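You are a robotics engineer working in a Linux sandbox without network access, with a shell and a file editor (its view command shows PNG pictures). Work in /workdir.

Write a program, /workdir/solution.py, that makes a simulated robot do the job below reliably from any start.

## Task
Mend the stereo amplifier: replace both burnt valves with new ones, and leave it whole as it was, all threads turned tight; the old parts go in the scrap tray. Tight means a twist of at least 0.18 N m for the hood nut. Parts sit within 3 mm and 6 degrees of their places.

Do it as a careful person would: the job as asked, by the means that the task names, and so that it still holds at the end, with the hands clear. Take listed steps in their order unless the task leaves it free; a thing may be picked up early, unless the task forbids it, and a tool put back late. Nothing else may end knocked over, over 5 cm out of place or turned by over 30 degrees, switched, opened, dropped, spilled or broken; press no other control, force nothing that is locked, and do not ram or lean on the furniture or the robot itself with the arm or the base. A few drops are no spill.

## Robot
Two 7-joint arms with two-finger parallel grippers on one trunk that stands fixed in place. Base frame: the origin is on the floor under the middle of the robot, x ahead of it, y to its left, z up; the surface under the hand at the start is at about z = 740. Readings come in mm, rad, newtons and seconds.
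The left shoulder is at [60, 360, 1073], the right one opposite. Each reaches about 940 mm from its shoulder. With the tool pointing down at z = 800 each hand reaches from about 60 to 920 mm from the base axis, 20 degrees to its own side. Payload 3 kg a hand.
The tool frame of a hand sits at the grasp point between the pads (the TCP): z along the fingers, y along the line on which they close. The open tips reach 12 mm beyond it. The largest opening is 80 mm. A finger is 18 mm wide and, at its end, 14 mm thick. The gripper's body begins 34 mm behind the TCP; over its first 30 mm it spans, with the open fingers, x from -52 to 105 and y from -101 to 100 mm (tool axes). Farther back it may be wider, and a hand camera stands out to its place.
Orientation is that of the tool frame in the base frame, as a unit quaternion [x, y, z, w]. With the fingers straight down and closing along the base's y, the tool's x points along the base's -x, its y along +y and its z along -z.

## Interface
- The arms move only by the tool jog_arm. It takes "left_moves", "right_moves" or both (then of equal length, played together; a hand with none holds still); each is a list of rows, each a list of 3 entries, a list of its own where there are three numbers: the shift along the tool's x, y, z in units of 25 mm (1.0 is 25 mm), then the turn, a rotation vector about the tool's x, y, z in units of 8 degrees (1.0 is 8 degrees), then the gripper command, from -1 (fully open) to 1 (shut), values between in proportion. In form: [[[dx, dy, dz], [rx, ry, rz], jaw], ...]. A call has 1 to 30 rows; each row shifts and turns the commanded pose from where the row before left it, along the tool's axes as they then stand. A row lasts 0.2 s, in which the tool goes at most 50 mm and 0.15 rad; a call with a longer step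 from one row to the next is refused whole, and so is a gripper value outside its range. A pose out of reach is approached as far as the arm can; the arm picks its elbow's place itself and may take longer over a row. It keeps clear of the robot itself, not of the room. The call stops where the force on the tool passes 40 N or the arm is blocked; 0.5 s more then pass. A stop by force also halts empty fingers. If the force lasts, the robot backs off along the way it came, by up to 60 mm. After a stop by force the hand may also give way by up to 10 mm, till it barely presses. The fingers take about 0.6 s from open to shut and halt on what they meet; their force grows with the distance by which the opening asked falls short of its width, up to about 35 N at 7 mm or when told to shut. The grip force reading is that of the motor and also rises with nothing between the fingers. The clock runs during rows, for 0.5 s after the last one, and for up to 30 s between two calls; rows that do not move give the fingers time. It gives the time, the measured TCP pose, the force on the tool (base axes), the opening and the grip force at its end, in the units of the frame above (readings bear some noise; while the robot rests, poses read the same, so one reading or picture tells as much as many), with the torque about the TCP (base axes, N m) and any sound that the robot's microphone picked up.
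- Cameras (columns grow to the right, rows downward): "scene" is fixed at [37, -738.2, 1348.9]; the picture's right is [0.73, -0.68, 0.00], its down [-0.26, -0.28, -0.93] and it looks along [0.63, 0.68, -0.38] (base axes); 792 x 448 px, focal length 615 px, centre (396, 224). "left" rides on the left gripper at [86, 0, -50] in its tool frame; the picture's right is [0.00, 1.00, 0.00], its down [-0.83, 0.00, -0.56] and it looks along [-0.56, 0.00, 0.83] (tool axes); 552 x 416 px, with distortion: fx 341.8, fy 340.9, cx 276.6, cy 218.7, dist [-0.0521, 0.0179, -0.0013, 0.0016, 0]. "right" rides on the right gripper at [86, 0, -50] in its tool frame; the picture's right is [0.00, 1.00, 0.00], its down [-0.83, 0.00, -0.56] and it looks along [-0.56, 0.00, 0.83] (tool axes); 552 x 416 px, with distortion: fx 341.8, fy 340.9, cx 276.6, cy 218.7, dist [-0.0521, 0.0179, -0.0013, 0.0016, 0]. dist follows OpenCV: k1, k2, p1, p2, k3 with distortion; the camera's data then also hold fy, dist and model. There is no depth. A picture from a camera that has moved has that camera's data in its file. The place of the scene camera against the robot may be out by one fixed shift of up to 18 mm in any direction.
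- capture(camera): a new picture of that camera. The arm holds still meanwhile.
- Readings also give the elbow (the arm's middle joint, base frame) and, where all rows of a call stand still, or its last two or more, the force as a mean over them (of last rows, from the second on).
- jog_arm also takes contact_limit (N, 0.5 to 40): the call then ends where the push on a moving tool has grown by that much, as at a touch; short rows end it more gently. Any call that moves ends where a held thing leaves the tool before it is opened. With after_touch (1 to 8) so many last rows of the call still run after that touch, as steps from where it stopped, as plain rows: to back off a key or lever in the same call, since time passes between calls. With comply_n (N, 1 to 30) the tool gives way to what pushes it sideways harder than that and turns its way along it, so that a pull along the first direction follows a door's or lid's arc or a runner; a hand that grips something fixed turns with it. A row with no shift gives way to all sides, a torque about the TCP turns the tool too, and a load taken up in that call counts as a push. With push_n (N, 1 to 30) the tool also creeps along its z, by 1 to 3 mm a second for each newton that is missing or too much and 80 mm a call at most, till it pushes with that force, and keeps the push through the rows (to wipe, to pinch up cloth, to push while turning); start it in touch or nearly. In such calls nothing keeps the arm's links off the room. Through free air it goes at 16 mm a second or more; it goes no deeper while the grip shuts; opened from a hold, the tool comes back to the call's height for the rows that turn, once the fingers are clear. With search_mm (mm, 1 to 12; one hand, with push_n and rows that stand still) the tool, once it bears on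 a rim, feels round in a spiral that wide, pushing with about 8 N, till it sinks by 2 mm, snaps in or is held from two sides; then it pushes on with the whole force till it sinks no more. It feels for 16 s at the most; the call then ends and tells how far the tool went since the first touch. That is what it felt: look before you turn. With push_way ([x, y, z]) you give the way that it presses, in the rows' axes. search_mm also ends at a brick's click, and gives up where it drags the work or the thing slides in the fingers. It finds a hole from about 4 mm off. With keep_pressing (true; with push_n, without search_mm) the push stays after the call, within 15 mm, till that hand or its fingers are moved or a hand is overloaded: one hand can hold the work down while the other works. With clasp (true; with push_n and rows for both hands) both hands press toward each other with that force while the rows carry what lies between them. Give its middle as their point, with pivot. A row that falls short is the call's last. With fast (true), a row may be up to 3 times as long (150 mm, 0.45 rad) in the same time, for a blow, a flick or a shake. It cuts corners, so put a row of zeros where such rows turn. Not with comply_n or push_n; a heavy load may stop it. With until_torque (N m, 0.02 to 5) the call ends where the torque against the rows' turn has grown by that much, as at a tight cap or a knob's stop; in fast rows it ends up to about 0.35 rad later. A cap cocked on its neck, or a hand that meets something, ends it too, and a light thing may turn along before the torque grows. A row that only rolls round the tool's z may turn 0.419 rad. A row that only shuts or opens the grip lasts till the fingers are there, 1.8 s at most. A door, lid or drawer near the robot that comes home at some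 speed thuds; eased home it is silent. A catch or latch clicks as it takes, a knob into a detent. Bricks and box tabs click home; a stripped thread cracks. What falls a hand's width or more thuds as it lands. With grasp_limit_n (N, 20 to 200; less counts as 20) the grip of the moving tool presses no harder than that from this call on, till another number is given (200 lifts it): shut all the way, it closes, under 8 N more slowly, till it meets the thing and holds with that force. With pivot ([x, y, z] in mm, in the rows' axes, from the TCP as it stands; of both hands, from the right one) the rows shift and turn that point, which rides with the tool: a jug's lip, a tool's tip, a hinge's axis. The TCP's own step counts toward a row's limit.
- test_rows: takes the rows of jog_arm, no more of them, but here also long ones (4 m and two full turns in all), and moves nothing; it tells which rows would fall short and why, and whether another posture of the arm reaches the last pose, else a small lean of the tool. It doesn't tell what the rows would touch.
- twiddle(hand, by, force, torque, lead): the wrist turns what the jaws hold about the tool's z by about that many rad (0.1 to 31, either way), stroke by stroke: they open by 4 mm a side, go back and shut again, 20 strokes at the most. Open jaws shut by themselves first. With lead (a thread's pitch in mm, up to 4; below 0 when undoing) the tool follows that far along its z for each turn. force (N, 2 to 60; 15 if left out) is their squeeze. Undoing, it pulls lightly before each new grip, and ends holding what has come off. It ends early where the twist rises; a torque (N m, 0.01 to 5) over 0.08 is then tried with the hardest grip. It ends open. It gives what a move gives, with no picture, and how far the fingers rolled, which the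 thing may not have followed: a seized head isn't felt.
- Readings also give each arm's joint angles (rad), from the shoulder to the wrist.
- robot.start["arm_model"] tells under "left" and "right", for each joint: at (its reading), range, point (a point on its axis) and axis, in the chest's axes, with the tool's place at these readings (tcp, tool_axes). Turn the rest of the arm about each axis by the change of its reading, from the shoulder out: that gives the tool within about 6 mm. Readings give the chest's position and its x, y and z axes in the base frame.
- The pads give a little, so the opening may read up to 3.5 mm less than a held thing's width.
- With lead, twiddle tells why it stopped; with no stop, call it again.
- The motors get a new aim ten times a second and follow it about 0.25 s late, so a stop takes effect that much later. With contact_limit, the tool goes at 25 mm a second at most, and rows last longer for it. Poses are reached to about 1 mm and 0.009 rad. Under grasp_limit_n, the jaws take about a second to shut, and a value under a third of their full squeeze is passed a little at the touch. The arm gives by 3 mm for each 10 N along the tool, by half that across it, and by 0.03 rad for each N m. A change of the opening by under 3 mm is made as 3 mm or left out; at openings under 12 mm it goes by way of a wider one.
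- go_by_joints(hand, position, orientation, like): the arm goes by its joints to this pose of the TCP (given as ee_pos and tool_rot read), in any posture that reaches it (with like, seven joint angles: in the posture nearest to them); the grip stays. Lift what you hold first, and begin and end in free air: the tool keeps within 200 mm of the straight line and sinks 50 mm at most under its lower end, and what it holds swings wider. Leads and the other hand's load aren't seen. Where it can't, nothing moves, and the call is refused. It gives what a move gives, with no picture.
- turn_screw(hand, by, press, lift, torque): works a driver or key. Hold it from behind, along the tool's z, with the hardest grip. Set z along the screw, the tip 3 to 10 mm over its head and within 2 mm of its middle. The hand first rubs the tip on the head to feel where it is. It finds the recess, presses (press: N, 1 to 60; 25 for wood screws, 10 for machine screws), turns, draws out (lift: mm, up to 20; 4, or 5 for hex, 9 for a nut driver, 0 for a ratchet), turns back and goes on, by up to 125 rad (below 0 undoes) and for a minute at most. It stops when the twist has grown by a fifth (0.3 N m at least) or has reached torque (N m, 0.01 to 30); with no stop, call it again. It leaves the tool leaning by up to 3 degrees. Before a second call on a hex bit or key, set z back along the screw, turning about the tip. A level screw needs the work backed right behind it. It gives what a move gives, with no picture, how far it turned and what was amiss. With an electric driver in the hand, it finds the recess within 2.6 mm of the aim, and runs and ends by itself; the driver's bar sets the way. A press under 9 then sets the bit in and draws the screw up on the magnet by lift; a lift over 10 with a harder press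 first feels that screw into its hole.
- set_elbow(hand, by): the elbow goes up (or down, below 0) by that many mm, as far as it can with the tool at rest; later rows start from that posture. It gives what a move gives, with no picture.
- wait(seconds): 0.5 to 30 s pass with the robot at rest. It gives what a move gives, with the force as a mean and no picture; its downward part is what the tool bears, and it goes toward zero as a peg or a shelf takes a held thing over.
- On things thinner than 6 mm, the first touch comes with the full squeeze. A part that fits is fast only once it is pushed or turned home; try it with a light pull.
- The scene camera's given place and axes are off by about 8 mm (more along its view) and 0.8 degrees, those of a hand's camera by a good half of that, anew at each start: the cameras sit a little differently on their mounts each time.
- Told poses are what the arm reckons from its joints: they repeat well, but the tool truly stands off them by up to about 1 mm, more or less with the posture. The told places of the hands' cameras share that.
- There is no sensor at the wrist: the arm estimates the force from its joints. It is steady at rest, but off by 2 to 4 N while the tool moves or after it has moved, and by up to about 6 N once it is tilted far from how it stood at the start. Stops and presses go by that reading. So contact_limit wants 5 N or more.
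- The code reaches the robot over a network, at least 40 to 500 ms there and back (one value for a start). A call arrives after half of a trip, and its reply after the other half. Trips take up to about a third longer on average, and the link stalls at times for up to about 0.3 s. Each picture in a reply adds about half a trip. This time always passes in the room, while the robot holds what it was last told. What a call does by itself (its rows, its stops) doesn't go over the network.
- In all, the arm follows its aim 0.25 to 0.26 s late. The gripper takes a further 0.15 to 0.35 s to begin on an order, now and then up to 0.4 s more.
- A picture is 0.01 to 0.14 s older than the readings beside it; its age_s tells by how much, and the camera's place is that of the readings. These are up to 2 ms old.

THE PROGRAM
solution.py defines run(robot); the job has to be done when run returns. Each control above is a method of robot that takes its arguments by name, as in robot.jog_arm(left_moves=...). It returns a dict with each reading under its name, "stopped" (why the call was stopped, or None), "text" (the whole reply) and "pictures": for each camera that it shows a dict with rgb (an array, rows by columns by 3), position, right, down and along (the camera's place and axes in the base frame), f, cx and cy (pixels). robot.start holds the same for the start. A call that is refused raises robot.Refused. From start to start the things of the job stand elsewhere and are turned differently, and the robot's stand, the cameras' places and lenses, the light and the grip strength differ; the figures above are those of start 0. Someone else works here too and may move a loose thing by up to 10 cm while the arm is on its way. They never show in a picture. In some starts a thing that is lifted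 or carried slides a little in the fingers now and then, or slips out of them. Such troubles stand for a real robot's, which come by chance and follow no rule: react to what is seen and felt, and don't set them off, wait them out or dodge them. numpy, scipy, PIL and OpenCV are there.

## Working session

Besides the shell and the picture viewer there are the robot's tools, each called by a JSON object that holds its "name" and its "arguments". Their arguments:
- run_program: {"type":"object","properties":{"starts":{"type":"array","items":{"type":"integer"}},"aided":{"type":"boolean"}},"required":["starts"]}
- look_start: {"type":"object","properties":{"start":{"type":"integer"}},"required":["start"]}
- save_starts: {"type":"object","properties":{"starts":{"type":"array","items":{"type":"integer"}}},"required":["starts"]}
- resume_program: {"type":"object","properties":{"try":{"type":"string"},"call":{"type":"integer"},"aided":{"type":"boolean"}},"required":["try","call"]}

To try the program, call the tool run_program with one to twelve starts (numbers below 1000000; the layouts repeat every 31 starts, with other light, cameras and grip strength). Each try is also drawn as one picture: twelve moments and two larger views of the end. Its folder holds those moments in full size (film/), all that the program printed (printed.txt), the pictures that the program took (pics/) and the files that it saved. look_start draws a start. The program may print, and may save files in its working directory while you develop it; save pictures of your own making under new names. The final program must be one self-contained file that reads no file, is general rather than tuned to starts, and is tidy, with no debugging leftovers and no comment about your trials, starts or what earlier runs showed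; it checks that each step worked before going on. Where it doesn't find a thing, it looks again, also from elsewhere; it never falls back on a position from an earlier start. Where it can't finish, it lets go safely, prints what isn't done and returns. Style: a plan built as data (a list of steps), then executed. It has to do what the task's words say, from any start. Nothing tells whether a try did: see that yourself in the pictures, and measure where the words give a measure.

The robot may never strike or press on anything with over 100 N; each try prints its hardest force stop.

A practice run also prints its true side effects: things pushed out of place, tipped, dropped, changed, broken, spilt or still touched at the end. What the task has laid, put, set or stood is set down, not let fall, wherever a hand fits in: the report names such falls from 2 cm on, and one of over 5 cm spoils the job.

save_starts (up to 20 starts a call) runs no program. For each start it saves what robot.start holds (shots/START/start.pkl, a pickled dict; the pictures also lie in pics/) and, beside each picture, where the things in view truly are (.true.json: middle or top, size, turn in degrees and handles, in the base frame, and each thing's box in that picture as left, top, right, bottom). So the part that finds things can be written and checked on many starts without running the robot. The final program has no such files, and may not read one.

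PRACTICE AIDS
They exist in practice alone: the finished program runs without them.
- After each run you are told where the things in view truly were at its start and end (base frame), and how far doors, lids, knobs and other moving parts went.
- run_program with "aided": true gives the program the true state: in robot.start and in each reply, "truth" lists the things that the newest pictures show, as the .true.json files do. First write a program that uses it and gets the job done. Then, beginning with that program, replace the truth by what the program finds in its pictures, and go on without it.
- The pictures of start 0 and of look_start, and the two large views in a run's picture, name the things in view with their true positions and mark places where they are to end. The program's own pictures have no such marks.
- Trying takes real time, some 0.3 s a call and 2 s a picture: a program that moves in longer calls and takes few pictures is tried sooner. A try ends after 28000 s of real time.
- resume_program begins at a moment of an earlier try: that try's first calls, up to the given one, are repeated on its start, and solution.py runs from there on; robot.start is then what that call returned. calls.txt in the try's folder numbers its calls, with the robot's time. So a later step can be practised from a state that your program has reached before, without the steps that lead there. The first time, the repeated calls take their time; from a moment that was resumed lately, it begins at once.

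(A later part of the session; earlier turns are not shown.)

```bash
cd /workdir; cat parts/30_vision.py parts/40_hand.py
```

```text
# ---------------------------------------------------------------- seeing

CAMERA = Pose((86.3, 0, -50.45), turn(Y, -34.25) @ turn(Z, 90))     # a hand's camera in the tool's frame

GREY = vec(0.09, -0.05, 4.82)                 # the mat's usual colour: log red/green, log blue/green, log green
COLOURS = {"grey": ((-0.04, -0.05, -0.7), (0.05, 0.04, 0.4)), "green": ((-0.5, -0.22, -1.5), (-0.08, -0.03, 0.5)),
           "red": ((0.45, -0.25, -2.0), (2.0, 0.05, 0.5)), "wood": ((0.1, -0.5, -0.6), (0.33, -0.27, 0.8)),
           "brass": ((-0.15, -1.3, -1.5), (0.55, -0.53, 1.0)), "cream": ((-0.06, -0.26, -0.3), (0.11, -0.12, 1.0)),
           "brown": ((0.27, -0.27, -2.0), (0.62, -0.07, -0.3)), "dark": ((-0.06, -0.25, -3.0), (0.15, 0.08, -0.3)),
           "soot": ((0.05, -0.23, -3.0), (0.4, -0.04, -0.7)), "pale": ((-0.08, -0.1, -0.4), (0.2, 0.04, 1.0)),
           "steel": ((-0.1, -0.14, -1.2), (0.12, 0.05, 1.0))}


class View:
    """One picture, undistorted, with the place of its camera."""

    def __init__(self, picture, mount=Pose(), opening=None, slack=np.zeros(3)):
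        self.told = Pose(picture["position"], np.transpose([picture["right"], picture["down"], picture["along"]]))
        self.mount, self.slack, self.maps = mount, slack, {}
        self.focal = vec(picture["f"], picture.get("fy", picture["f"]))
        self.centre = vec(picture["cx"], picture["cy"])
        matrix = np.array([[self.focal[0], 0, self.centre[0]], [0, self.focal[1], self.centre[1]], [0, 0, 1]])
        rgb = cv2.undistort(np.float32(picture["rgb"]), matrix, np.array(picture.get("dist", np.zeros(5))))
        self.image = np.log(rgb + 20)
        self.size = vec(*rgb.shape[1::-1])
        self.fingers = None if opening is None else gripper(round(opening, 1))

    @property
    def camera(self):
        return (self.told @ self.mount).shifted(self.slack)

    @property
    def tool(self):
        return (self.told @ CAMERA.inverse()).shifted(self.slack)

    def project(self, points):
        """Pixels of the points, whether they lie in the picture, and the points in the camera's frame."""
        local = self.camera.inverse()(points)
        pixels = local[..., :2] / np.maximum(local[..., 2:], 1) * self.focal + self.centre
        return pixels, (local[..., 2] > 20) & ((pixels > 4) & (pixels < self.size - 5)).all(-1), local

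    def across(self, local, tangents):
        """Unit normals, in the picture, of edges through these points of the camera's frame."""
        normal = np.cross(local, tangents @ self.camera.R)[..., :2]
        return normal / (np.linalg.norm(normal, axis=-1, keepdims=True) + 1e-9)

    def colours(self):
        r, g, b = cv2.split(cv2.GaussianBlur(self.image, None, 1.0))
        return cv2.merge([r - g, b - g, g])

    def layer(self, what, blur):
        """A map of how well each pixel matches a colour or, for None, of the edges' doubled direction."""
        if (what, blur) not in self.maps:
            if what:
                low, high = np.float32(COLOURS[what] + GREY)
                colours = self.colours()
                off = (colours - np.clip(colours, low, high)) / np.float32((0.025, 0.03, 0.12))
                values = np.exp(-0.5 * np.sum(off ** 2, 2))
            else:
                dy, dx = np.gradient(cv2.GaussianBlur(self.image, None, 0.5 + 0.3 * blur), axis=(0, 1))
                xx, yy, xy = np.sum(dx * dx, 2), np.sum(dy * dy, 2), np.sum(dx * dy, 2)
                values = cv2.merge([xx - yy, 2 * xy]) / (xx + yy + (0.09 / (1 + blur)) ** 2)[..., None]
            self.maps[what, blur] = cv2.GaussianBlur(values, None, 0.7 * blur)
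        return self.maps[what, blur]

    def read(self, what, blur, pixels):
        column, row = np.moveaxis(np.clip(pixels + 0.5, 0, self.size - 1).astype(int), -1, 0)
        return self.layer(what, blur)[row, column]

    def hidden(self, points, things):
        """Which of the points lie behind one of the things, or behind the fingers."""
        things = things + [Thing(self.fingers, self.tool)] if self.fingers else things
        way = unit(self.camera.p - points)
        rays = np.stack([points + 2.5 * way, self.camera.p - 50 * way])
        return np.any([np.zeros(len(points))] + [t.kind.pierced(*t.pose.inverse()(rays)) for t in things], 0)

    def steps(self, pixels, normals, reach):
        """Where the picture changes along each normal: offsets in pixels, and strengths from 0 to 1."""
        offsets = np.arange(-reach - 1.5, reach + 1.6, 0.5)
        spots = pixels[:, None] + offsets[:, None] * normals[:, None]
        profile = sum(cv2.remap(self.image, np.float32(spots + k * normals[:, None, ::-1] * (1, -1)), None,
                                cv2.INTER_LINEAR, borderMode=cv2.BORDER_REPLICATE) for k in (-1, 0, 1)) / 3
        slope = np.linalg.norm(profile[:, 4:] - profile[:, :-4], axis=2)
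        before, here, after = slope[:, :-2], slope[:, 1:-1], slope[:, 2:]
        fraction = 0.5 * (before - after) / np.minimum(before - 2 * here + after, -1e-6)
        peak = (here > before) & (here >= after)
        return offsets[3:-3] + 0.5 * fraction * peak, peak * here ** 3 / (here ** 3 + 0.16 ** 3)


def facing(p, R, camera):
    """Axes of turned things, rolled about their z till their x points toward the camera."""
    z = R[..., 2]
    y = unit(np.cross(z, camera - p) + 1e-9)
    return np.stack([np.cross(y, z), y, z], -1)


def outline(thing, view, others):
    """The thing's edge marks that the view can show: places and directions."""
    edges, pose, camera = thing.kind.edges, thing.pose, view.camera.p
    if thing.kind.turned:
        pose = Pose(pose.p, facing(pose.p, pose.R, camera))
    eye, points = pose.inverse()(camera), edges[:, :3].copy()
    if thing.kind.turned:
        lean = np.minimum(edges[:, 12] / eye[0], 1)
        points += np.c_[edges[:, 12] * lean, points[:, 1] * (np.sqrt(1 - lean ** 2) - 1), 0 * lean]
    sight = unit(eye - points)
    seen = np.maximum(np.sum(sight * edges[:, 6:9], 1), np.sum(sight * edges[:, 9:12], 1)) > 0.1
    points, tangents = pose(points), edges[:, 3:6] @ pose.R.T
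    seen &= view.project(points)[1]
    if others is not None:
        seen[seen] = ~view.hidden(points[seen], others)
    return points[seen], tangents[seen]


def fit(views, groups, others=(), reach=8, mount=None, slack=0.01):
    """Moves groups of things till their edges lie on those of the pictures.

    A group is its things, a frame, and how far it may shift (mm) and turn (degrees) in that frame.
    With mount, the camera's seat on the hand is fitted too; slack is how far each view's place may be out.
    Gives for each group the share of its marks that found an edge, and their number."""
    spread = np.concatenate([s for _, _, s in groups] + [np.zeros(6) if mount is None else mount]
                            + [np.full(3 * len(views), slack)]) + 1e-4
    total, seat = np.zeros(len(spread)), 6 * len(groups)
    everything = list(others) + [t for things, _, _ in groups for t in things]
    frames = [pose for _, pose, _ in groups]
    for width in np.r_[np.geomspace(reach, 2, 5), 2]:
        found = []
        for v, view in enumerate(views):
            parts = [(g, outline(t, view, everything)) for g, group in enumerate(groups) for t in group[0]]
            if mount is not None:
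                parts.append((-1, outline(Thing(view.fingers, view.tool), view, None)))
            for g, (points, tangents) in (part for part in parts if len(part[1][0])):
                pixels, _, local = view.project(points)
                normals = view.across(local, tangents)
                flat = normals * view.focal / local[:, 2:]
                pull = np.c_[flat, -np.sum(flat * local[:, :2], 1) / local[:, 2]] @ view.camera.R.T
                J = np.zeros((len(points), len(spread)))
                bodies = [(seat, view.camera, -1)] + ([(6 * g, frames[g], 1)] if g >= 0 else [])
                for column, pose, sign in bodies:
                    J[:, column:column + 6] = sign * np.c_[pull @ pose.R, np.radians(np.cross(points - pose.p, pull) @ pose.R)]
                J[:, seat + 6 + 3 * v:seat + 9 + 3 * v] = -pull * (g >= 0)
                play = np.maximum(0.4 * view.focal[0] / local[:, 2:], 1.2)         # pixels that a mark may be off
                found.append((J, *view.steps(pixels, normals, np.ceil(1.5 * width)), play, np.full(len(J), g)))
        if not found:
            return [(0.0, 0)] * (len(groups) + (mount is not None))
        J, offsets, strengths, play, owners = map(np.concatenate, zip(*found))
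        change = np.zeros(len(spread))
        for blur in width * vec(0.6, 0.5, 0.4, 0.35):
            likely = strengths * np.exp(-0.5 * ((offsets - (J @ change)[:, None]) / blur) ** 2)
            weight = likely.sum(1) / (likely.sum(1) + 0.25) / (0.4 + 0.4 * blur) ** 2
            target = (likely * offsets).sum(1) / (likely.sum(1) + 1e-9)
            change = np.linalg.solve(J.T @ (weight[:, None] * J) + np.diag(spread ** -2.0),
                                     J.T @ (weight * target) - total / spread ** 2)
        total += change
        for g, (things, _, _) in enumerate(groups):
            shift = frames[g].nudged(change[6 * g:]) @ frames[g].inverse()
            frames[g] = shift @ frames[g]
            for thing in things:
                thing.pose = shift @ thing.pose
        for v, view in enumerate(views):
            view.mount, view.slack = view.mount.nudged(change[seat:]), view.slack + change[seat + 6 + 3 * v:][:3]
    support = (strengths * (abs(offsets - (J @ change)[:, None]) < play)).max(1)
    return [(support[owners == g].sum() / max(np.sum(owners == g), 1), np.sum(owners == g))
            for g in list(range(len(groups))) + [-1] * (mount is not None)]


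def rate(kind, p, R, views, blur, most=70):
    """For many poses of a kind: how well its edges, and how well its colours, agree with the pictures."""
    edges = kind.edges[::len(kind.edges) // most + 1]
    sums = np.zeros((1 + len(kind.patches), 2, len(p)))
    for view in views:
        axes = facing(p, R, view.camera.p) if kind.turned else R
        eye, across = np.einsum("nij,ni->nj", axes, view.camera.p - p), axes.transpose(0, 2, 1)
        pixels, seen, local = view.project(p[:, None] + edges[:, :3] @ across)
        seen &= np.maximum(*(eye @ n.T - np.sum(n * edges[:, :3], 1) for n in (edges[:, 6:9], edges[:, 9:12]))) > 0
        x, y = np.moveaxis(view.across(local, edges[:, 3:6] @ across), -1, 0)
        grain = view.read(None, blur, pixels)
        sums[0] += np.sum(seen * (grain[..., 0] * (x * x - y * y) + grain[..., 1] * 2 * x * y), 1), seen.sum(1)
        for total, (colour, _, points, normal) in zip(sums[1:], kind.patches):
            pixels, seen, _ = view.project(p[:, None] + points @ across)
            if normal is not None:
                seen &= eye @ normal[:, None] > points @ normal
            total += np.sum(seen * view.read(colour, blur, pixels), 1), seen.sum(1)
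    fewest = 0.5 * vec(len(edges), *(len(patch[2]) for patch in kind.patches))
    means = sums[:, 0] / np.maximum(sums[:, 1], fewest[:, None])
    weights = vec(*(patch[1] for patch in kind.patches))
    return means[0], weights @ means[1:] / max(np.maximum(weights, 0).sum(), 1)


def hone(kind, views, p, R, jitter, axes=np.eye(3), count=1):
    """Breeds the best of the given poses, shaken along the axes by less and less; gives the winners."""
    chance = np.random.default_rng(0)
    ends = np.array([kind.low, kind.high]) * (Z if kind.turned else 1)
    cell = np.ptp(kind.edges[:, :3], axis=0).max() / 6
    for blur, keep, scale in ((4, 120, 1.0), (3, 50, 0.7), (2, 24, 0.4), (1.5, 12, 0.2), (1, count, 0)):
        score = np.concatenate([sum(rate(kind, p[i:i + 3000], R[i:i + 3000], views, blur))
                                for i in range(0, len(p), 3000)])
        spans = (p[:, None] + ends @ R.transpose(0, 2, 1)).reshape(-1, 6)
        best = []
        while len(best) < keep and score.max() > -9:
            best.append(score.argmax())
            score[np.linalg.norm(spans - spans[best[-1]], axis=1) < cell * (1.3 - scale * 0.6)] = -9
        if not scale:
            return [Pose(p[i], R[i]) for i in best]
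        brood = 3000 // len(best)
        p, R = np.repeat(p[best], brood, 0), np.repeat(R[best], brood, 0)
        noise = chance.normal(size=(len(p), 6)) * jitter * scale * (np.arange(len(p)) % brood > 0)[:, None]
        twist = Rotation.from_rotvec(np.radians(noise[:, 3:] @ axes.T)).as_matrix()
        p, R = p + noise[:, :3] @ axes.T + (R - twist @ R) @ kind.anchor, twist @ R


def search(kind, views, spots, attitudes, jitter, count=1):
    """The likeliest poses of a kind whose first colour patch lies at one of the spots, best first."""
    looks = [(view.read(kind.patches[0][0], 3, pixels), seen)
             for view in views for pixels, seen, _ in [view.project(spots)]]
    match = sum(value * seen for value, seen in looks) / np.maximum(sum(seen for _, seen in looks), 1)
    spots = np.random.default_rng(0).permutation(spots[match > 0.25])[:60000 // len(attitudes)]
    if not len(spots):
        return []
    R = np.tile(attitudes, (len(spots), 1, 1))
    return hone(kind, views, np.repeat(spots, len(attitudes), 0) - R @ kind.anchor, R, jitter, count=count)


def seat(views):
    """A first guess of how the camera sits on its hand, from where the fingers show."""
    best = np.zeros(3)
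    for step, count, blur in ((2.0, 8, 4), (0.7, 4, 2)):
        shifts = best + step * np.mgrid[(slice(-count, count + 1),) * 3].reshape(3, -1).T
        score = sum(rate(v.fingers, v.tool.p - shifts @ v.told.R.T, np.tile(v.tool.R, (len(shifts), 1, 1)), [v], blur)[0]
                    for v in views)
        best = shifts[score.argmax()]
    return Pose(best)


# ---------------------------------------------------------------- hands

PITCH = 1.0                                   # mm, of the hood nut's thread


class Trouble(Exception):
    """A step went otherwise than meant."""


class Hand:
    def __init__(self, robot, name):
        self.robot, self.name, start = robot, name, robot.start
        self.chain = Chain(start["arm_model"][name], Pose(start["chest position"], np.transpose(start["chest axes"])))
        self.berth = Pose((330, 480 * np.sign(self.chain.shoulder[1]), 1230), DOWN)
        self.bias = np.zeros(3)                  # makes the told places of this hand's camera agree with the other's
        self.offset = np.zeros(3)                # makes the tool's readings agree with its camera's places
        self.load = self.hold = None             # the held thing, and the grasp that holds it
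        self.snags = []                          # poses that the hand could not get to
        self.note(start)
        self.aim, self.opening, self.parked, self.calibrated = self.pose, 80, False, False
        self.mount = seat([View(start["pictures"][name], opening=self.width)])

    def note(self, reply):
        """Takes in the readings of a reply; gives the reason why its call was stopped."""
        self.reply, stopped = reply, reply.get("stopped") or ""
        self.pose = Pose(self.offset + reply[self.name + "_ee_pos"],
                         Rotation.from_quat(reply[self.name + "_tool_rot"]).as_matrix())
        self.width, self.joints = reply[self.name + "_width"], np.array(reply[self.name + "_joint angles"])
        if self.load:
            self.load.pose = self.pose @ self.hold.tool.inverse()
            if "left the tool" in stopped or self.width < self.hold.width - 8:
                thing, self.load, self.aim = self.load, None, self.pose
                thing.known = False
                raise Trouble(f"the {thing.kind.name} slipped out of the fingers")
        return stopped

    def rows(self, poses):
        steps = [a.inverse() @ b for a, b in zip([self.aim] + poses, poses)]
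        return {self.name + "_moves": [[list(s.p / 25), list(np.degrees(Rotation.from_matrix(s.R).as_rotvec()) / 8),
                                        float(1 - self.opening / 40)] for s in steps]}

    def follow(self, poses, **options):
        """Jogs through the poses; gives the reason if the arm was stopped or fell short."""
        self.parked = False
        for part in (poses[n:n + 30] for n in range(0, len(poses), 30)):
            stopped = self.note(self.robot.jog_arm(**self.rows(part), **options))
            shift, twist = apart(part[-1], self.pose)
            self.aim = self.pose if stopped or shift > 1.5 or twist > 0.8 else part[-1]
            if stopped or "push_n" not in options and (shift > 8 or twist > 4):
                if "blocked" in stopped or not stopped:
                    self.snags.append(poses[-1])
                return stopped or "the arm fell short"
        return ""

    def reaches(self, poses):
        """Asks the robot whether its arm would follow these poses."""
        few = poses[::-1][::len(poses) // 30 + 1][::-1]
        return "every row is in reach" in self.robot.test_rows(**self.rows(few))["text"]

    def move(self, goal, step, **options):
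        return self.follow(sweep(self.aim, goal, step), **options)

    def grip(self, opening):
        self.opening = opening
        self.follow([self.aim])

    def let_go(self, opening):
        self.load = None
        self.grip(opening)

    def press(self, force, search):
        """Presses straight down, feeling round for the hole."""
        self.follow([self.aim] * 5, push_n=force, search_mm=search, push_way=list(-self.aim.R[2]))
        self.aim = self.pose

    def twiddle(self, nut, by, **options):
        """Turns the nut down its thread (up, below 0) and notes how far it went; gives the reason for a stop."""
        self.load = None
        stopped = self.note(self.robot.twiddle(hand=self.name, by=by, force=25, lead=PITCH * np.sign(by), **options))
        self.aim, self.opening = self.pose, 0 if self.width < 30 else min(self.width, 80)
        nut.pose = nut.pose.shifted(-self.reply.get("fingers rolled", 0) / (2 * np.pi) * PITCH * Z)
        return stopped

    def look(self):
        self.follow([self.aim] * 3)
        picture = self.robot.capture(camera=self.name)["pictures"][self.name]
        view = View(picture, self.mount, self.width, self.bias)
        self.correct(view.tool.p - self.pose.p)
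        return view

    def correct(self, by):
        self.offset, self.aim = self.offset + by, self.aim.shifted(by)
        self.note(self.reply)

    def postures(self, poses, things):
        """For each pose: the joint angles, and how far the middle of the links stays from the things (0: no reach)."""
        q, reached, links = self.chain.solve(poses)
        return q, reached * gap(links, things, 100.0).min(1)

    def ease(self, poses, things):
        """For each pose, the cost of the arm's posture there; infinite if out of reach or too near the things."""
        q, room = self.postures(poses, things)
        wound = abs(q[:, 6] - self.chain.neutral) / self.chain.play
        cost = (4 * np.maximum(0.45 - q[:, 5], 0) * (0.5 + abs(q[:, 4])) + 3 * np.maximum(1.0 - q[:, 3], 0)
                + 0.3 * q[:, 4] ** 2 + 0.1 * wound ** 2 + 9 * np.maximum(wound - 0.75, 0) + (100 - room) / 15)
        for snag in self.snags:
            cost += [4 * (np.linalg.norm(a(Z * -150) - snag(Z * -150)) < 50) for a in poses]
        return np.where((room > 76) & (wound < 0.9), cost, np.inf)

    def route(self, stops, things):
        """Straight legs through the stops, each rolled the way round that the last joint allows; or None."""
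        poses, wound = [], self.joints[6] - self.chain.neutral
        for a, b in (leg for leg in zip(stops, stops[1:]) if max(apart(*leg)) > 0.01 or len(stops) == 2):
            short = roll_between(a, b)
            for roll in (short, short - np.sign(short) * 2 * np.pi):
                leg = sweep(a, b, 30, roll)
                q, room = self.postures([a] + leg, things)
                q[:, 6] = np.unwrap(np.r_[wound, q[:, 6] - self.chain.neutral])[1:]
                if (room[1:].min() > 68 and abs(np.diff(q, axis=0)).max() < 0.6
                        and abs(q[:, 6]).max() < max(0.95 * self.chain.play, abs(q[0, 6]) + 0.1)):
                    break
            else:
                return None
            poses, wound = poses + leg + [b], q[-1, 6]
        return poses
```

```bash
cd /workdir; cat parts/45_plan.py
```

```text
# ---------------------------------------------------------------- planning grips

Grasp = namedtuple("Grasp", "tool width cost")             # tool: its pose in the thing's frame
Stance = namedtuple("Stance", "cost goal grasp tool")      # the thing's pose, and the tool's that holds it there
Plan = namedtuple("Plan", "cost hand pick place")
USUAL, FIRM, MAKESHIFT = range(3)                          # ranks of grasps
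MAT_HEIGHT = 748
STAND_OFF = 55                                             # mm from which a hand comes in along its fingers
LIFT = 44                                                  # mm at which things are carried: just over the tray's rim


def clearance(poses, things, opening, load=None, most=6.0):
    """For each pose, the least gap between the things and the gripper with its load (given in the tool's frame)."""
    points = gripper(round(opening)).skin
    if load:
        points = np.vstack([points, load.pose(load.kind.skin)])
    margin = 3.0 * (points[:, 2] < -34.5)                  # the body's points lie farther apart than the fingers'
    gaps = (gap(placed(points[::17], poses), things, most + 3) - margin[::17]).min(1)
    free = np.flatnonzero(gaps > -3)
    for part in (free[n:n + 100] for n in range(0, len(free), 100)):
        gaps[part] = (gap(placed(points, [poses[i] for i in part]), things, most + 3) - margin).min(1)
    return gaps


def detours(start, goal, centre):
    """Lists of stops from start to goal: straight, then ever higher, drawn in toward the centre, and upright."""
    yield [start, goal]
    for upright, inward, height in product((False, True), (0, 0.5, 1), (120, 170, 220, 280, 340)):
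        up, over = (a.shifted(max(MAT_HEIGHT + height - a.p[2], 0) * (Z + inward * unit((centre - a.p) * (1, 1, 0))))
                    for a in (start, goal))
        yield [start, up, *[swung(a, a.p, -Z) for a in (up, over) if upright], over, goal]


def staircases(stops):
    """Other lists of stops between the same ends, which keep to the lower one's height; the lowest first."""
    order = 1 if stops[0].p[2] < stops[-1].p[2] else -1
    (low, *_, high), top = stops[::order], max(a.p[2] for a in stops)
    if top > low.p[2] + 30:
        for corner in sweep(high, low, 35, turn_step=0.5)[:-1]:
            steps = [Pose((*a.p[:2], z), a.R) for a, z in ((corner, low.p[2]), (corner, top), (high, top))]
            yield [low, *steps, high][::order]


@cache
def grasps(kind, worst):
    """The ways to hold a kind of thing. A lean above zero puts the camera on the side of its foot."""
    if kind is HOOD:
        ways = [(side, lean, (0, y, -7), 0, 44, abs(y) / 15 + abs(lean) / 20, y == lean == 0, abs(y) < 30)
                for side in (90, -90) for lean in (-40, -20, 0, 20, 40) for y in (-48, -24, 0, 24, 48)]
    elif kind is NUT:
        ways = [(0, lean, (0, 0, 0), back, 26, (lean != 0) + abs(back - 7.5) / 3, lean == 0 and back == 7.5, False)
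                for lean in (-135, -90, -45, -20, 0, 20, 45, 90, 135) for back in (4, 7.5, 11)]
    else:
        ways = [(0, lean, (0, 0, z), back, width, cost + back ** 2 / 45 + 1.5 * (abs(lean) < 20),
                 (lean, z, back) == (45, 14, 7), -20 < lean < 70 and z > 0 and back < 8)
                for lean in (-120, -105, -90, -75, -60, -15, 0, 15, 30, 45, 55, 65, 75, 90, 105, 120, 135)
                for z, width, cost in ((-20, 32, 0.3), (6, 28, 0), (14, 28, 0.15), (22, 28, 0.5), (30, 28, 1.2))
                for back in (0, 4, 7, 10, 13, 16, 18)]
    found = [Grasp(Pose(p, turn(Z, side) @ turn(Y, -lean) @ DOWN) @ Pose((0, 0, -back)), width, cost)
             for side, lean, p, back, width, cost, usual, firm in ways if (usual, usual or firm, True)[worst]]
    return [g for g in found if clearance([g.tool], [Thing(kind, Pose())], g.width + 3)[0] > 0.8]


def sift(hand, poses, things):
    """The cost of the arm's posture at each pose; infinite where the gripper plainly runs into something."""
    costs = np.where(gap(placed(gripper(30).skin[::11], poses), things, 1.0).min(1) > 0, 0, np.inf)
    free = np.flatnonzero(costs == 0)
    if len(free):
        costs[free] = hand.ease([poses[i] for i in free], things)
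    return costs


def crowding(hand, poses, widths, things):
    """The cost of coming in to each pose along the fingers and of leaving it straight up; infinite if blocked."""
    sight = gap(placed(line(CAMERA.p, 0.2 * CAMERA.p, 6), poses), things, 13.0).min(1)
    costs = 0.2 * (13 - sight)                             # for what stands between the camera and the fingers
    for back, up in ((0, 0), (20, 0), (STAND_OFF, 0), (0, STAND_OFF)):
        for width in set(widths[np.isfinite(costs)]):
            free = np.flatnonzero(np.isfinite(costs) & (widths == width))
            moved = [poses[i].shifted(up * Z - back * poses[i].axis) for i in free]
            gaps = clearance(moved, things, width + 5)
            costs[free] += np.where(gaps > 0.3, 0.2 * np.maximum(4 - gaps, 0) ** 2 * (back + up == 0), np.inf)
            if back + up == STAND_OFF:
                costs[free] += 0.2 * hand.ease(moved, things)
    return costs


def stances(hand, kind, goals, ways, things, limit=25):
    """Yields, cheapest first, how the hand can hold a thing at the goals (pose, cost), once per goal and grasp."""
    if not goals or not ways:
        return
    p, R = np.array([a.p for a, _ in goals]), np.array([a.R for a, _ in goals])
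    if kind.turned:
        R = facing(p, R, p + vec(1, 0, 1000))
    R = R[:, None] @ np.array([turn(Z, a) for a in np.arange(0, 360, 7.5 if kind.turned else 360)])
    _, side, ahead = np.einsum("isk,jkl->lisj", R[:, :, 2], np.array([g.tool.R for g in ways]))
    goal, spin, way = np.nonzero((ahead < -0.2) & (abs(side) < 0.5))
    costs = (vec(*(cost for _, cost in goals))[goal] + vec(*(g.cost for g in ways))[way]
             + (4 * abs(side) + 1.5 * (1 + ahead) ** 2)[goal, spin, way])
    widths, stage = vec(*(g.width for g in ways))[way], np.zeros(len(costs), int)
    while len(costs) and costs.min() < limit:
        first = costs.argmin()
        batch = np.flatnonzero((stage == stage[first]) & (costs < limit))
        batch = batch[np.argsort(costs[batch], kind="stable")][:(1000, 60, 1)[stage[first]]]
        poses = [Pose(p[goal[k]], R[goal[k], spin[k]]) @ ways[way[k]].tool for k in batch]
        if stage[first] == 2:
            yield Stance(costs[first], goals[goal[first]][0], ways[way[first]], poses[0])
            costs[(goal == goal[first]) & (way == way[first])] = np.inf
        else:
            costs[batch] += crowding(hand, poses, widths[batch], things) if stage[first] else sift(hand, poses, things)
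            stage[batch] += 1


def plan_move(hand, thing, goals, ways, things, limit=25):
    """The cheapest way for the hand to take the thing and bring it to one of the goals; or None."""
    picks = {s.grasp.tool: s for s in islice(stances(hand, thing.kind, [(thing.pose, 0)], ways, things, limit), 40)}
    ways = [s.grasp._replace(cost=s.cost) for s in picks.values()]
    for place in stances(hand, thing.kind, goals, ways, things, limit):
        return Plan(place.cost, hand, picks[place.grasp.tool], place)
    return None


def plan_halts(hand, kind, halts, goals, things):
    """Those halts (pose, cost) from which the usual grip brings a thing on to a goal, with the whole cost of that."""
    ways = [s.grasp._replace(cost=s.cost) for s in islice(stances(hand, kind, goals, grasps(kind, USUAL), things), 2)]
    return [(s.goal, s.cost) for s in islice(stances(hand, kind, halts, ways, things), 40)]


def at_rest(thing, grounds, eye):
    """Yields poses in which a valve or the nut would rest on the grounds, and look from the eye much as it does."""
    level, sight = unit(thing.pose.axis * (1, 1, 0) + 1e-9), unit(thing.pose.p - eye)
    ways = [(Z, 8), (-Z, 8), (level, 13)] if thing.kind is NUT else [(Z, 30), (unit(level - 0.035 * Z), 15.5)]
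    for (axis, height), floor in product(ways, tops(thing.pose.p[None], grounds)[:, 2]):
        depth = (floor + height - thing.pose.p[2]) / min(sight[2], -0.1)
        if abs(depth) < 18 and axis @ thing.pose.axis > 0.94:
            yield swung(thing.pose, thing.pose.p + depth * sight, axis)


def borne(thing, things):
    """Whether the things bear it as it stands, without its being sunk in them."""
    points = thing.pose(thing.kind.skin)
    gaps = gap(points, things, 5.0)
    feet = (points - thing.pose.p)[gaps < 3.5]
    return len(feet) > 0 and (feet @ circle(1, 0, 8).T).max(0).min() > -8 and np.mean(gaps < -4) < 0.1


def free_places(thing, bench, things, tilt):
    """Poses (with costs) in which to let go of the thing on the mat, so tilted; the roomy and near ones cheapest."""
    kind = thing.kind
    attitudes = [turn(Z, bench.pose.yaw + a) @ turn(X, tilt) for a in range(0, 360, 20 if tilt else 45)]
    attitudes = attitudes[:1] if kind.turned and not tilt else attitudes
    spots = bench.pose(area(-128, 128, -376, 376, -np.min(kind.skin @ attitudes[0][2]), 16))
    poses = [Pose(p, R) for p in spots for R in attitudes]
    points = placed(kind.skin[::len(kind.skin) // 25], poses)
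    room = gap(points, [t for t in things if t is not bench], 60.0).min(1)
    room = np.minimum(room, 10 + (BENCH.high - abs(bench.pose.inverse()(points)))[..., :2].min((1, 2)))
    costs = (60 - room) ** 2 / 800 + vec(*(np.linalg.norm((a.p - thing.pose.p)[:2]) for a in poses)) / 400
    for valve in (t for t in things if t.kind is NEW and not tilt):        # leave room for handling the valves
        costs += vec(*(max(1 - np.linalg.norm(a.p - valve.pose.p) / 300, 0) for a in poses))
    return [(poses[i], costs[i]) for i in np.flatnonzero(room > 17)]


def toppled(pose, tilt):
    """A lying valve raised about its spigot's tip, till its axis is that many degrees from upright."""
    tip = pose((0, 0, NEW.low[2])) - 12 * Z * min((92 - tilt) / 20, 1)
    axis = unit(pose.axis * (1, 1, 0)) * np.sin(np.radians(tilt)) + Z * np.cos(np.radians(tilt))
    return swung(pose, tip - axis * NEW.low[2], axis)


def tray_places(tray, things):
    """Poses (with costs) in which to let go of a valve in the tray: flat if the hand fits in, and to one side."""
    poses = [tray.pose @ Pose((x, y, 20), turn(Z, a) @ turn(Y, 92))
             for x in range(-36, 37, 12) for y in range(-48, 49, 12) for a in range(0, 360, 90)]
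    walls = gap(placed(BURNT.skin, [a.shifted(12 * Z) for a in poses]), [tray], 8.0).min(1)
    others = gap(placed(BURNT.skin, poses), [t for t in things if t.kind is BURNT], 20.0).min(1)
    aside = vec(*(np.linalg.norm(np.cross(a.p - tray.pose.p, a.axis)[2]) for a in poses))
    costs = np.where(others > 2, (20 - others) / 20, 4 - others / 4) + (8 - walls) / 8 + (48 - aside) / 40
    return [(toppled(poses[i], tilt), costs[i] + (92 - tilt) / 15)
            for i in np.flatnonzero(walls > 5) for tilt in (92, 78, 64, 50)]
```

```bash
cd /workdir; cat parts/50_job.py
```

```text
# ---------------------------------------------------------------- the workshop: what is where, and how to get there

SEATS = {"hood nut": Pose((0, 0, 133)), "hood": Pose((0, 0, 125)),                   # in the amplifier's frame
         "left socket": Pose((0, 42, 86)), "right socket": Pose((0, -42, 86))}
RESTING = vec(5, 5, 1.2, 2, 2, 7)            # how far a resting thing may be from where it was seen: mm, degrees
SEATED = vec(0.6, 0.6, 1, 0, 0, 2)
STEADY = vec(2, 2, 0.7, 0, 0, 0.7)
IN_HAND = vec(4, 0.3, 4, 0.7, 8, 0.7)        # in the tool's frame
ANY_WAY = np.array([turn(Z, a) @ turn(Y, tilt) for tilt, step in ((0, 360), (30, 45), (60, 20), (91, 12), (112, 20))
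                    for a in range(0, 360, step)])
UPRIGHT = np.array([turn(Z, a) for a in range(-90, 90, 6)])
# How a kind is sought: its attitudes, how high its first colour patch rests, the shake (mm, degrees) for hone,
# the share of its edges that must show where it is expected, and the merit from which a search is beyond doubt.
Habit = namedtuple("Habit", "attitudes height jitter edges plain")
HABITS = {NEW: Habit(ANY_WAY, 14, vec(3, 3, 3, 7, 7, 7), 0.55, 0.82),
          BURNT: Habit(ANY_WAY, 14, vec(3, 3, 3, 7, 7, 7), 0.5, 0.85),
          NUT: Habit(ANY_WAY[np.r_[0, 27:57:2]], 10, vec(3, 3, 2, 6, 6, 6), 0.5, 0.78),
          HOOD: Habit(UPRIGHT, 21, vec(4, 4, 1, 1, 1, 3), 0.55, 0.85),
          TRAY: Habit(UPRIGHT, 25, vec(5, 5, 0, 0, 0, 3), 0.5, 0.8),
          HOLDER: Habit(UPRIGHT, 20, vec(4, 4, 0, 0, 0, 3), 0.5, 0.8),
          AMP: Habit(UPRIGHT, 48, vec(8, 8, 0, 0, 0, 3), 0.38, 0.65)}


class Workshop:
    def __init__(self, robot):
        self.robot, self.hands = robot, [Hand(robot, name) for name in ("left", "right")]
        self.amp, self.bench, self.tray, self.holder = (Thing(kind) for kind in (AMP, BENCH, TRAY, HOLDER))
        self.nut, self.hood = Thing(NUT), Thing(HOOD)
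        self.burnt = {socket: Thing(BURNT) for socket in ("left socket", "right socket")}
        self.new = [Thing(NEW), Thing(NEW)]
        self.fitted = {"hood nut": self.nut, "hood": self.hood, **self.burnt}       # what sits in which seat
        self.things = [self.amp, self.bench, self.tray, self.holder, *self.fitted.values(), *self.new]

    def seat(self, name):
        return self.amp.pose @ SEATS[name]

    def unseat(self, thing):
        self.fitted = {name: part for name, part in self.fitted.items() if part is not thing}

    def parts(self, thing):
        return list(self.fitted.values()) if thing is self.amp else []

    def other(self, hand):
        return self.hands[hand is self.hands[0]]

    def around(self, *without):
        """The things whose places are known, but for those in a hand; the large ones count even while in doubt."""
        without += tuple(hand.load for hand in self.hands)
        return [t for t in self.things if t not in without and (t.known or t.pose and t in (self.amp, self.tray))]

    def grounds(self, thing):
        """What the thing might rest on."""
        larger = (self.amp, self.tray, self.holder, self.hood) if thing.kind.turned else ()
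        return [self.bench] + [t for t in self.around() if t in larger and t.pose.axis[2] > 0.99]

    def obstacles(self, hand, *without):
        room = [Thing(kind, self.bench.pose) for kind in (SIDE_WALL, BACK) if self.bench.known]
        return self.around(*without) + room + [Thing(IDLE_ARM, self.other(hand).berth)]

    # ------------------------------------------------------------ moving through the free air

    def way(self, hand, goal, things):
        """A clear way for the hand to the goal; or None."""
        start = hand.aim
        load = hand.load and Thing(hand.load.kind, hand.hold.tool.inverse())
        ends = clearance([start, goal], things, hand.width, load, 20.0)

        def checked(stops):
            poses = hand.route(stops, things)
            if poses:
                from_ends = np.linalg.norm(np.array([a.p for a in poses])[:, None] - [start.p, goal.p], axis=2)
                need = np.minimum((ends + 0.15 * from_ends).min(1) - 2, 18)
                if (clearance(poses, things, hand.width, load, 20.0) > need).all() and hand.reaches(poses):
                    return poses
            return None

        for stops in detours(start, goal, 0.3 * hand.chain.shoulder):
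            poses = checked(stops)
            if poses:
                return next(filter(None, map(checked, staircases(stops) if load else [])), poses)
        return None

    def travel(self, hand, goal):
        """Takes the hand to the goal, with the other one out of the way."""
        if goal is not hand.berth:
            self.park(self.other(hand))
        things = self.obstacles(hand)
        poses = self.way(hand, goal, things)
        if not poses:
            self.change_posture(hand, goal, things)
            poses = self.way(hand, goal, things)
        stopped = hand.follow(poses) if poses else "there is no clear way"
        if stopped:
            raise Trouble(f"the {hand.name} hand did not get to its goal: {stopped}")

    def change_posture(self, hand, goal, things):
        """High above the bench, goes by the joints into the posture that suits the goal."""
        def aloft(pose):
            inward = unit((hand.berth.p - pose.p) * (1, 1, 0) + 1e-6)
            return Pose(pose.p + 60 * inward + (MAT_HEIGHT + 300 - pose.p[2]) * Z, pose.R)
        poses = self.way(hand, aloft(hand.aim), things) or self.way(hand, hand.aim.shifted(80 * Z), things)
        q, reached, _ = hand.chain.solve([aloft(goal)])
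        if poses and reached[0] and not hand.follow(poses):
            hand.note(self.robot.go_by_joints(hand=hand.name, position=list(aloft(goal).p), like=list(q[0]),
                                              orientation=list(Rotation.from_matrix(goal.R).as_quat())))
            hand.aim = hand.pose

    def park(self, hand):
        if not hand.parked:
            self.travel(hand, hand.berth)
            hand.parked = True

    def back_off(self, hand, way, by=STAND_OFF):
        stopped = hand.move(hand.aim.shifted(by * way), 10)
        if stopped:
            raise Trouble(f"the {hand.name} hand did not come free: {stopped}")

    # ------------------------------------------------------------ looking

    def views_of(self, hand, point, distance, count):
        """Up to that many pictures of a point, from sides as unlike as the arm allows."""
        pitches, things = (-15, 0, 15, 30), self.obstacles(hand)
        attitudes = [turn(Z, yaw) @ DOWN @ turn(Y, pitch) for pitch in pitches for yaw in range(0, 360, 20)]
        poses = [Pose(point - R @ CAMERA(distance * unit(vec(0, -0.12, 1))), R) for R in attitudes]
        costs = hand.ease(poses, things) + np.repeat((0.6, 0, 0.4, 1), 18)
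        costs += np.where(clearance(poses, things, hand.width, most=25.0) > 22, 0, np.inf)
        views, eyes = [], placed(CAMERA.p[None], poses)[:, 0]
        while len(views) < count and costs.min() < 12:
            best = np.argmin(costs + vec(*(apart(hand.aim, a)[1] for a in poses)) / 150)
            costs[best] = np.inf
            try:
                self.travel(hand, poses[best])
            except Trouble:
                costs += 3
                continue
            views.append(hand.look())
            costs += 4 * np.maximum(1 - np.linalg.norm(eyes - eyes[best], axis=1) / (0.8 * distance), 0)
        return views

    def nearest_hands(self, point):
        """The hands by their fitness to look at a point: the near one, and rather the one that is already out."""
        return sorted(self.hands, key=lambda hand: np.linalg.norm(hand.chain.shoulder - point)
                      + 60 * hand.parked - 1000 * bool(hand.load))

    def views_over(self, point):
        for hand in self.nearest_hands(point):
            self.calibrate(hand)
            views = self.views_of(hand, point, 320, 2)
            if views:
                return views
        return []

    def settle(self, thing, pose, views, spread, frame=None):
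        """Fits the thing to the pictures from that pose on; gives the share of its edges that show, and its pose."""
        parts = self.parts(thing)
        others = [t for t in self.things if t.known and t is not thing and t not in parts]

        def fitted(start, frame, spread, reach):
            group = [Thing(t.kind, start @ thing.pose.inverse() @ t.pose) for t in parts] + [Thing(thing.kind, start)]
            (share, count), = fit(views, [(group, frame or Pose(start.p), spread)], others, reach)
            return share * count / (count + 3), group[-1]

        share, trial = fitted(pose, frame, np.minimum(spread, 3), 5)
        if thing.kind.turned and not frame and thing not in self.fitted.values():
            for rest in at_rest(trial, self.grounds(thing), np.mean([view.camera.p for view in views], 0)):
                resting = fitted(rest, None, vec(2, 2, 0.7, 0, 0, 3), 4)
                if resting[0] > share - 0.12:
                    share, trial = resting
        return share, swung(pose, trial.pose.p, trial.pose.axis) if thing.kind.turned else trial.pose

    def colouring(self, thing, pose, views):
        return rate(thing.kind, pose.p[None], pose.R[None], views, 1.5)[1][0]

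    def track(self, thing, views, spread, frame=None):
        """Follows a thing that should be within about the spread of where it was; tells whether it is."""
        score, pose = self.settle(thing, thing.pose, views, spread * (0.4 if frame else 1), frame)
        best, axes = score + 0.05, frame.R if frame else np.eye(3)
        if spread.max() > 3:
            guesses = hone(thing.kind, views, thing.pose.p[None], thing.pose.R[None], spread, axes, 2)
            if thing is self.nut and not frame:                # only from close by does it show which side is up
                guesses += [a @ Pose(R=turn(X, 180)) for a in (thing.pose, *guesses)]
            for guess in guesses:
                other = self.settle(thing, guess, views, spread, frame)
                shift, twist = thing.off(other[1])
                merit = other[0] - 0.012 * shift - 0.003 * min(twist, 180 - twist)
                if merit > best:
                    best, (score, pose) = merit, other
        seen = score > HABITS[thing.kind].edges
        if seen:
            self.shift(thing, pose)
        return seen

    def shift(self, thing, pose):
        """Notes a new pose for a thing; the amplifier takes its parts along."""
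        for part in self.parts(thing):
            part.pose = pose @ thing.pose.inverse() @ part.pose
        thing.pose = pose

    def sight(self, thing, views, middle, radius):
        """The likeliest pose of the thing within the radius, after its merit: how well the pictures bear it out."""
        habit, others = HABITS[thing.kind], self.around(thing, *self.parts(thing))
        alike = [t for t in others if t.kind is thing.kind]
        spots = tops(area(-radius, radius, -radius, radius, 0, 6) + middle, self.grounds(thing)) + habit.height * Z
        best = 0, None
        for guess in search(thing.kind, views, spots[gap(spots, alike, 12.0) > 10], habit.attitudes, habit.jitter, 4):
            if thing.pose and not thing.kind.turned and apart(guess, thing.pose)[1] > 90:
                guess = guess @ Pose(R=turn(Z, 180))
            merit, pose = self.settle(thing, guess, views, habit.jitter + vec(0, 0, 1, 0, 0, 0))
            merit += 0.25 * self.colouring(thing, pose, views) - 0.2 * (not borne(Thing(thing.kind, pose), others))
            if merit > best[0] and all(t.off(pose)[0] > 20 for t in alike):
                best = merit, pose
        return best

    def spot(self, thing, views, middle, radius):
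        """Seeks the thing in the pictures, anywhere within the radius; tells whether it plainly shows."""
        merit, pose = self.sight(thing, views, middle, radius)
        thing.known = merit > HABITS[thing.kind].plain
        if thing.known:
            self.shift(thing, pose)
        return thing.known

    def find(self, thing):
        """Looks for a thing where it was last seen, then all over the bench; gives the pictures that show it."""
        if thing in self.fitted.values():
            thing.known = True
            views = self.find(self.amp)
            if self.track(thing, views, SEATED):
                return views
            self.unseat(thing)
        habit, last = HABITS[thing.kind], (thing.pose or self.bench.pose).p
        points = [self.bench.pose((x, y, 20)) for x in (-70, 140) for y in (-350, -175, 0, 175, 350)]
        best, found, point, checks = habit.plain - 0.15, None, vec(*last[:2], MAT_HEIGHT + 20), 3
        while best < habit.plain and points:
            views = self.views_over(point)
            merit, pose = self.sight(thing, views, point, 170) if views else (0, None)
            if merit > best:
                best, found = merit, (pose, views)
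            if merit == best and checks and np.linalg.norm((pose.p - point)[:2]) > 50:
                point, checks = pose.p, checks - 1             # a doubtful sight, off to one side: look straight at it
            else:
                point = points.pop(np.linalg.norm(points - last, axis=1).argmin())
        if not found:
            raise Trouble(f"the {thing.kind.name} is nowhere to be seen")
        self.shift(thing, found[0])
        thing.known = True
        return found[1]

    def calibrate(self, hand):
        """Learns, from pictures of the amplifier, how the hand's camera sits and how far its arm's readings are out."""
        if hand.calibrated:
            return
        hand.grip(50)
        views, before = self.views_of(hand, self.amp.pose((0, 0, 90)), 240, 3), self.amp.pose
        if not views:
            return
        mount = seat(views)
        for view in views:
            view.mount = view.mount @ mount
        self.shift(self.amp, hone(AMP, views, before.p[None], before.R[None], HABITS[AMP].jitter)[0])
        group = [self.amp, *self.fitted.values()]
        for reach in (8, 4):
            (edges, _), (fingers, _) = fit(views, [(group, self.amp.pose, vec(10, 10, 5, 0, 0, 4))],
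                                           self.around(*group), reach, vec(2, 2, 2, 0.6, 0.6, 0.6), 0.5)
        if min(edges, fingers) < 0.65:
            self.shift(self.amp, before)
            raise Trouble(f"the {hand.name} camera does not show the amplifier where it should be")
        if self.other(hand).calibrated:
            hand.bias = before.p - self.amp.pose.p
            hand.correct(hand.bias)
            self.shift(self.amp, self.amp.pose.shifted(hand.bias))
        hand.mount, hand.calibrated = views[0].mount, True
```

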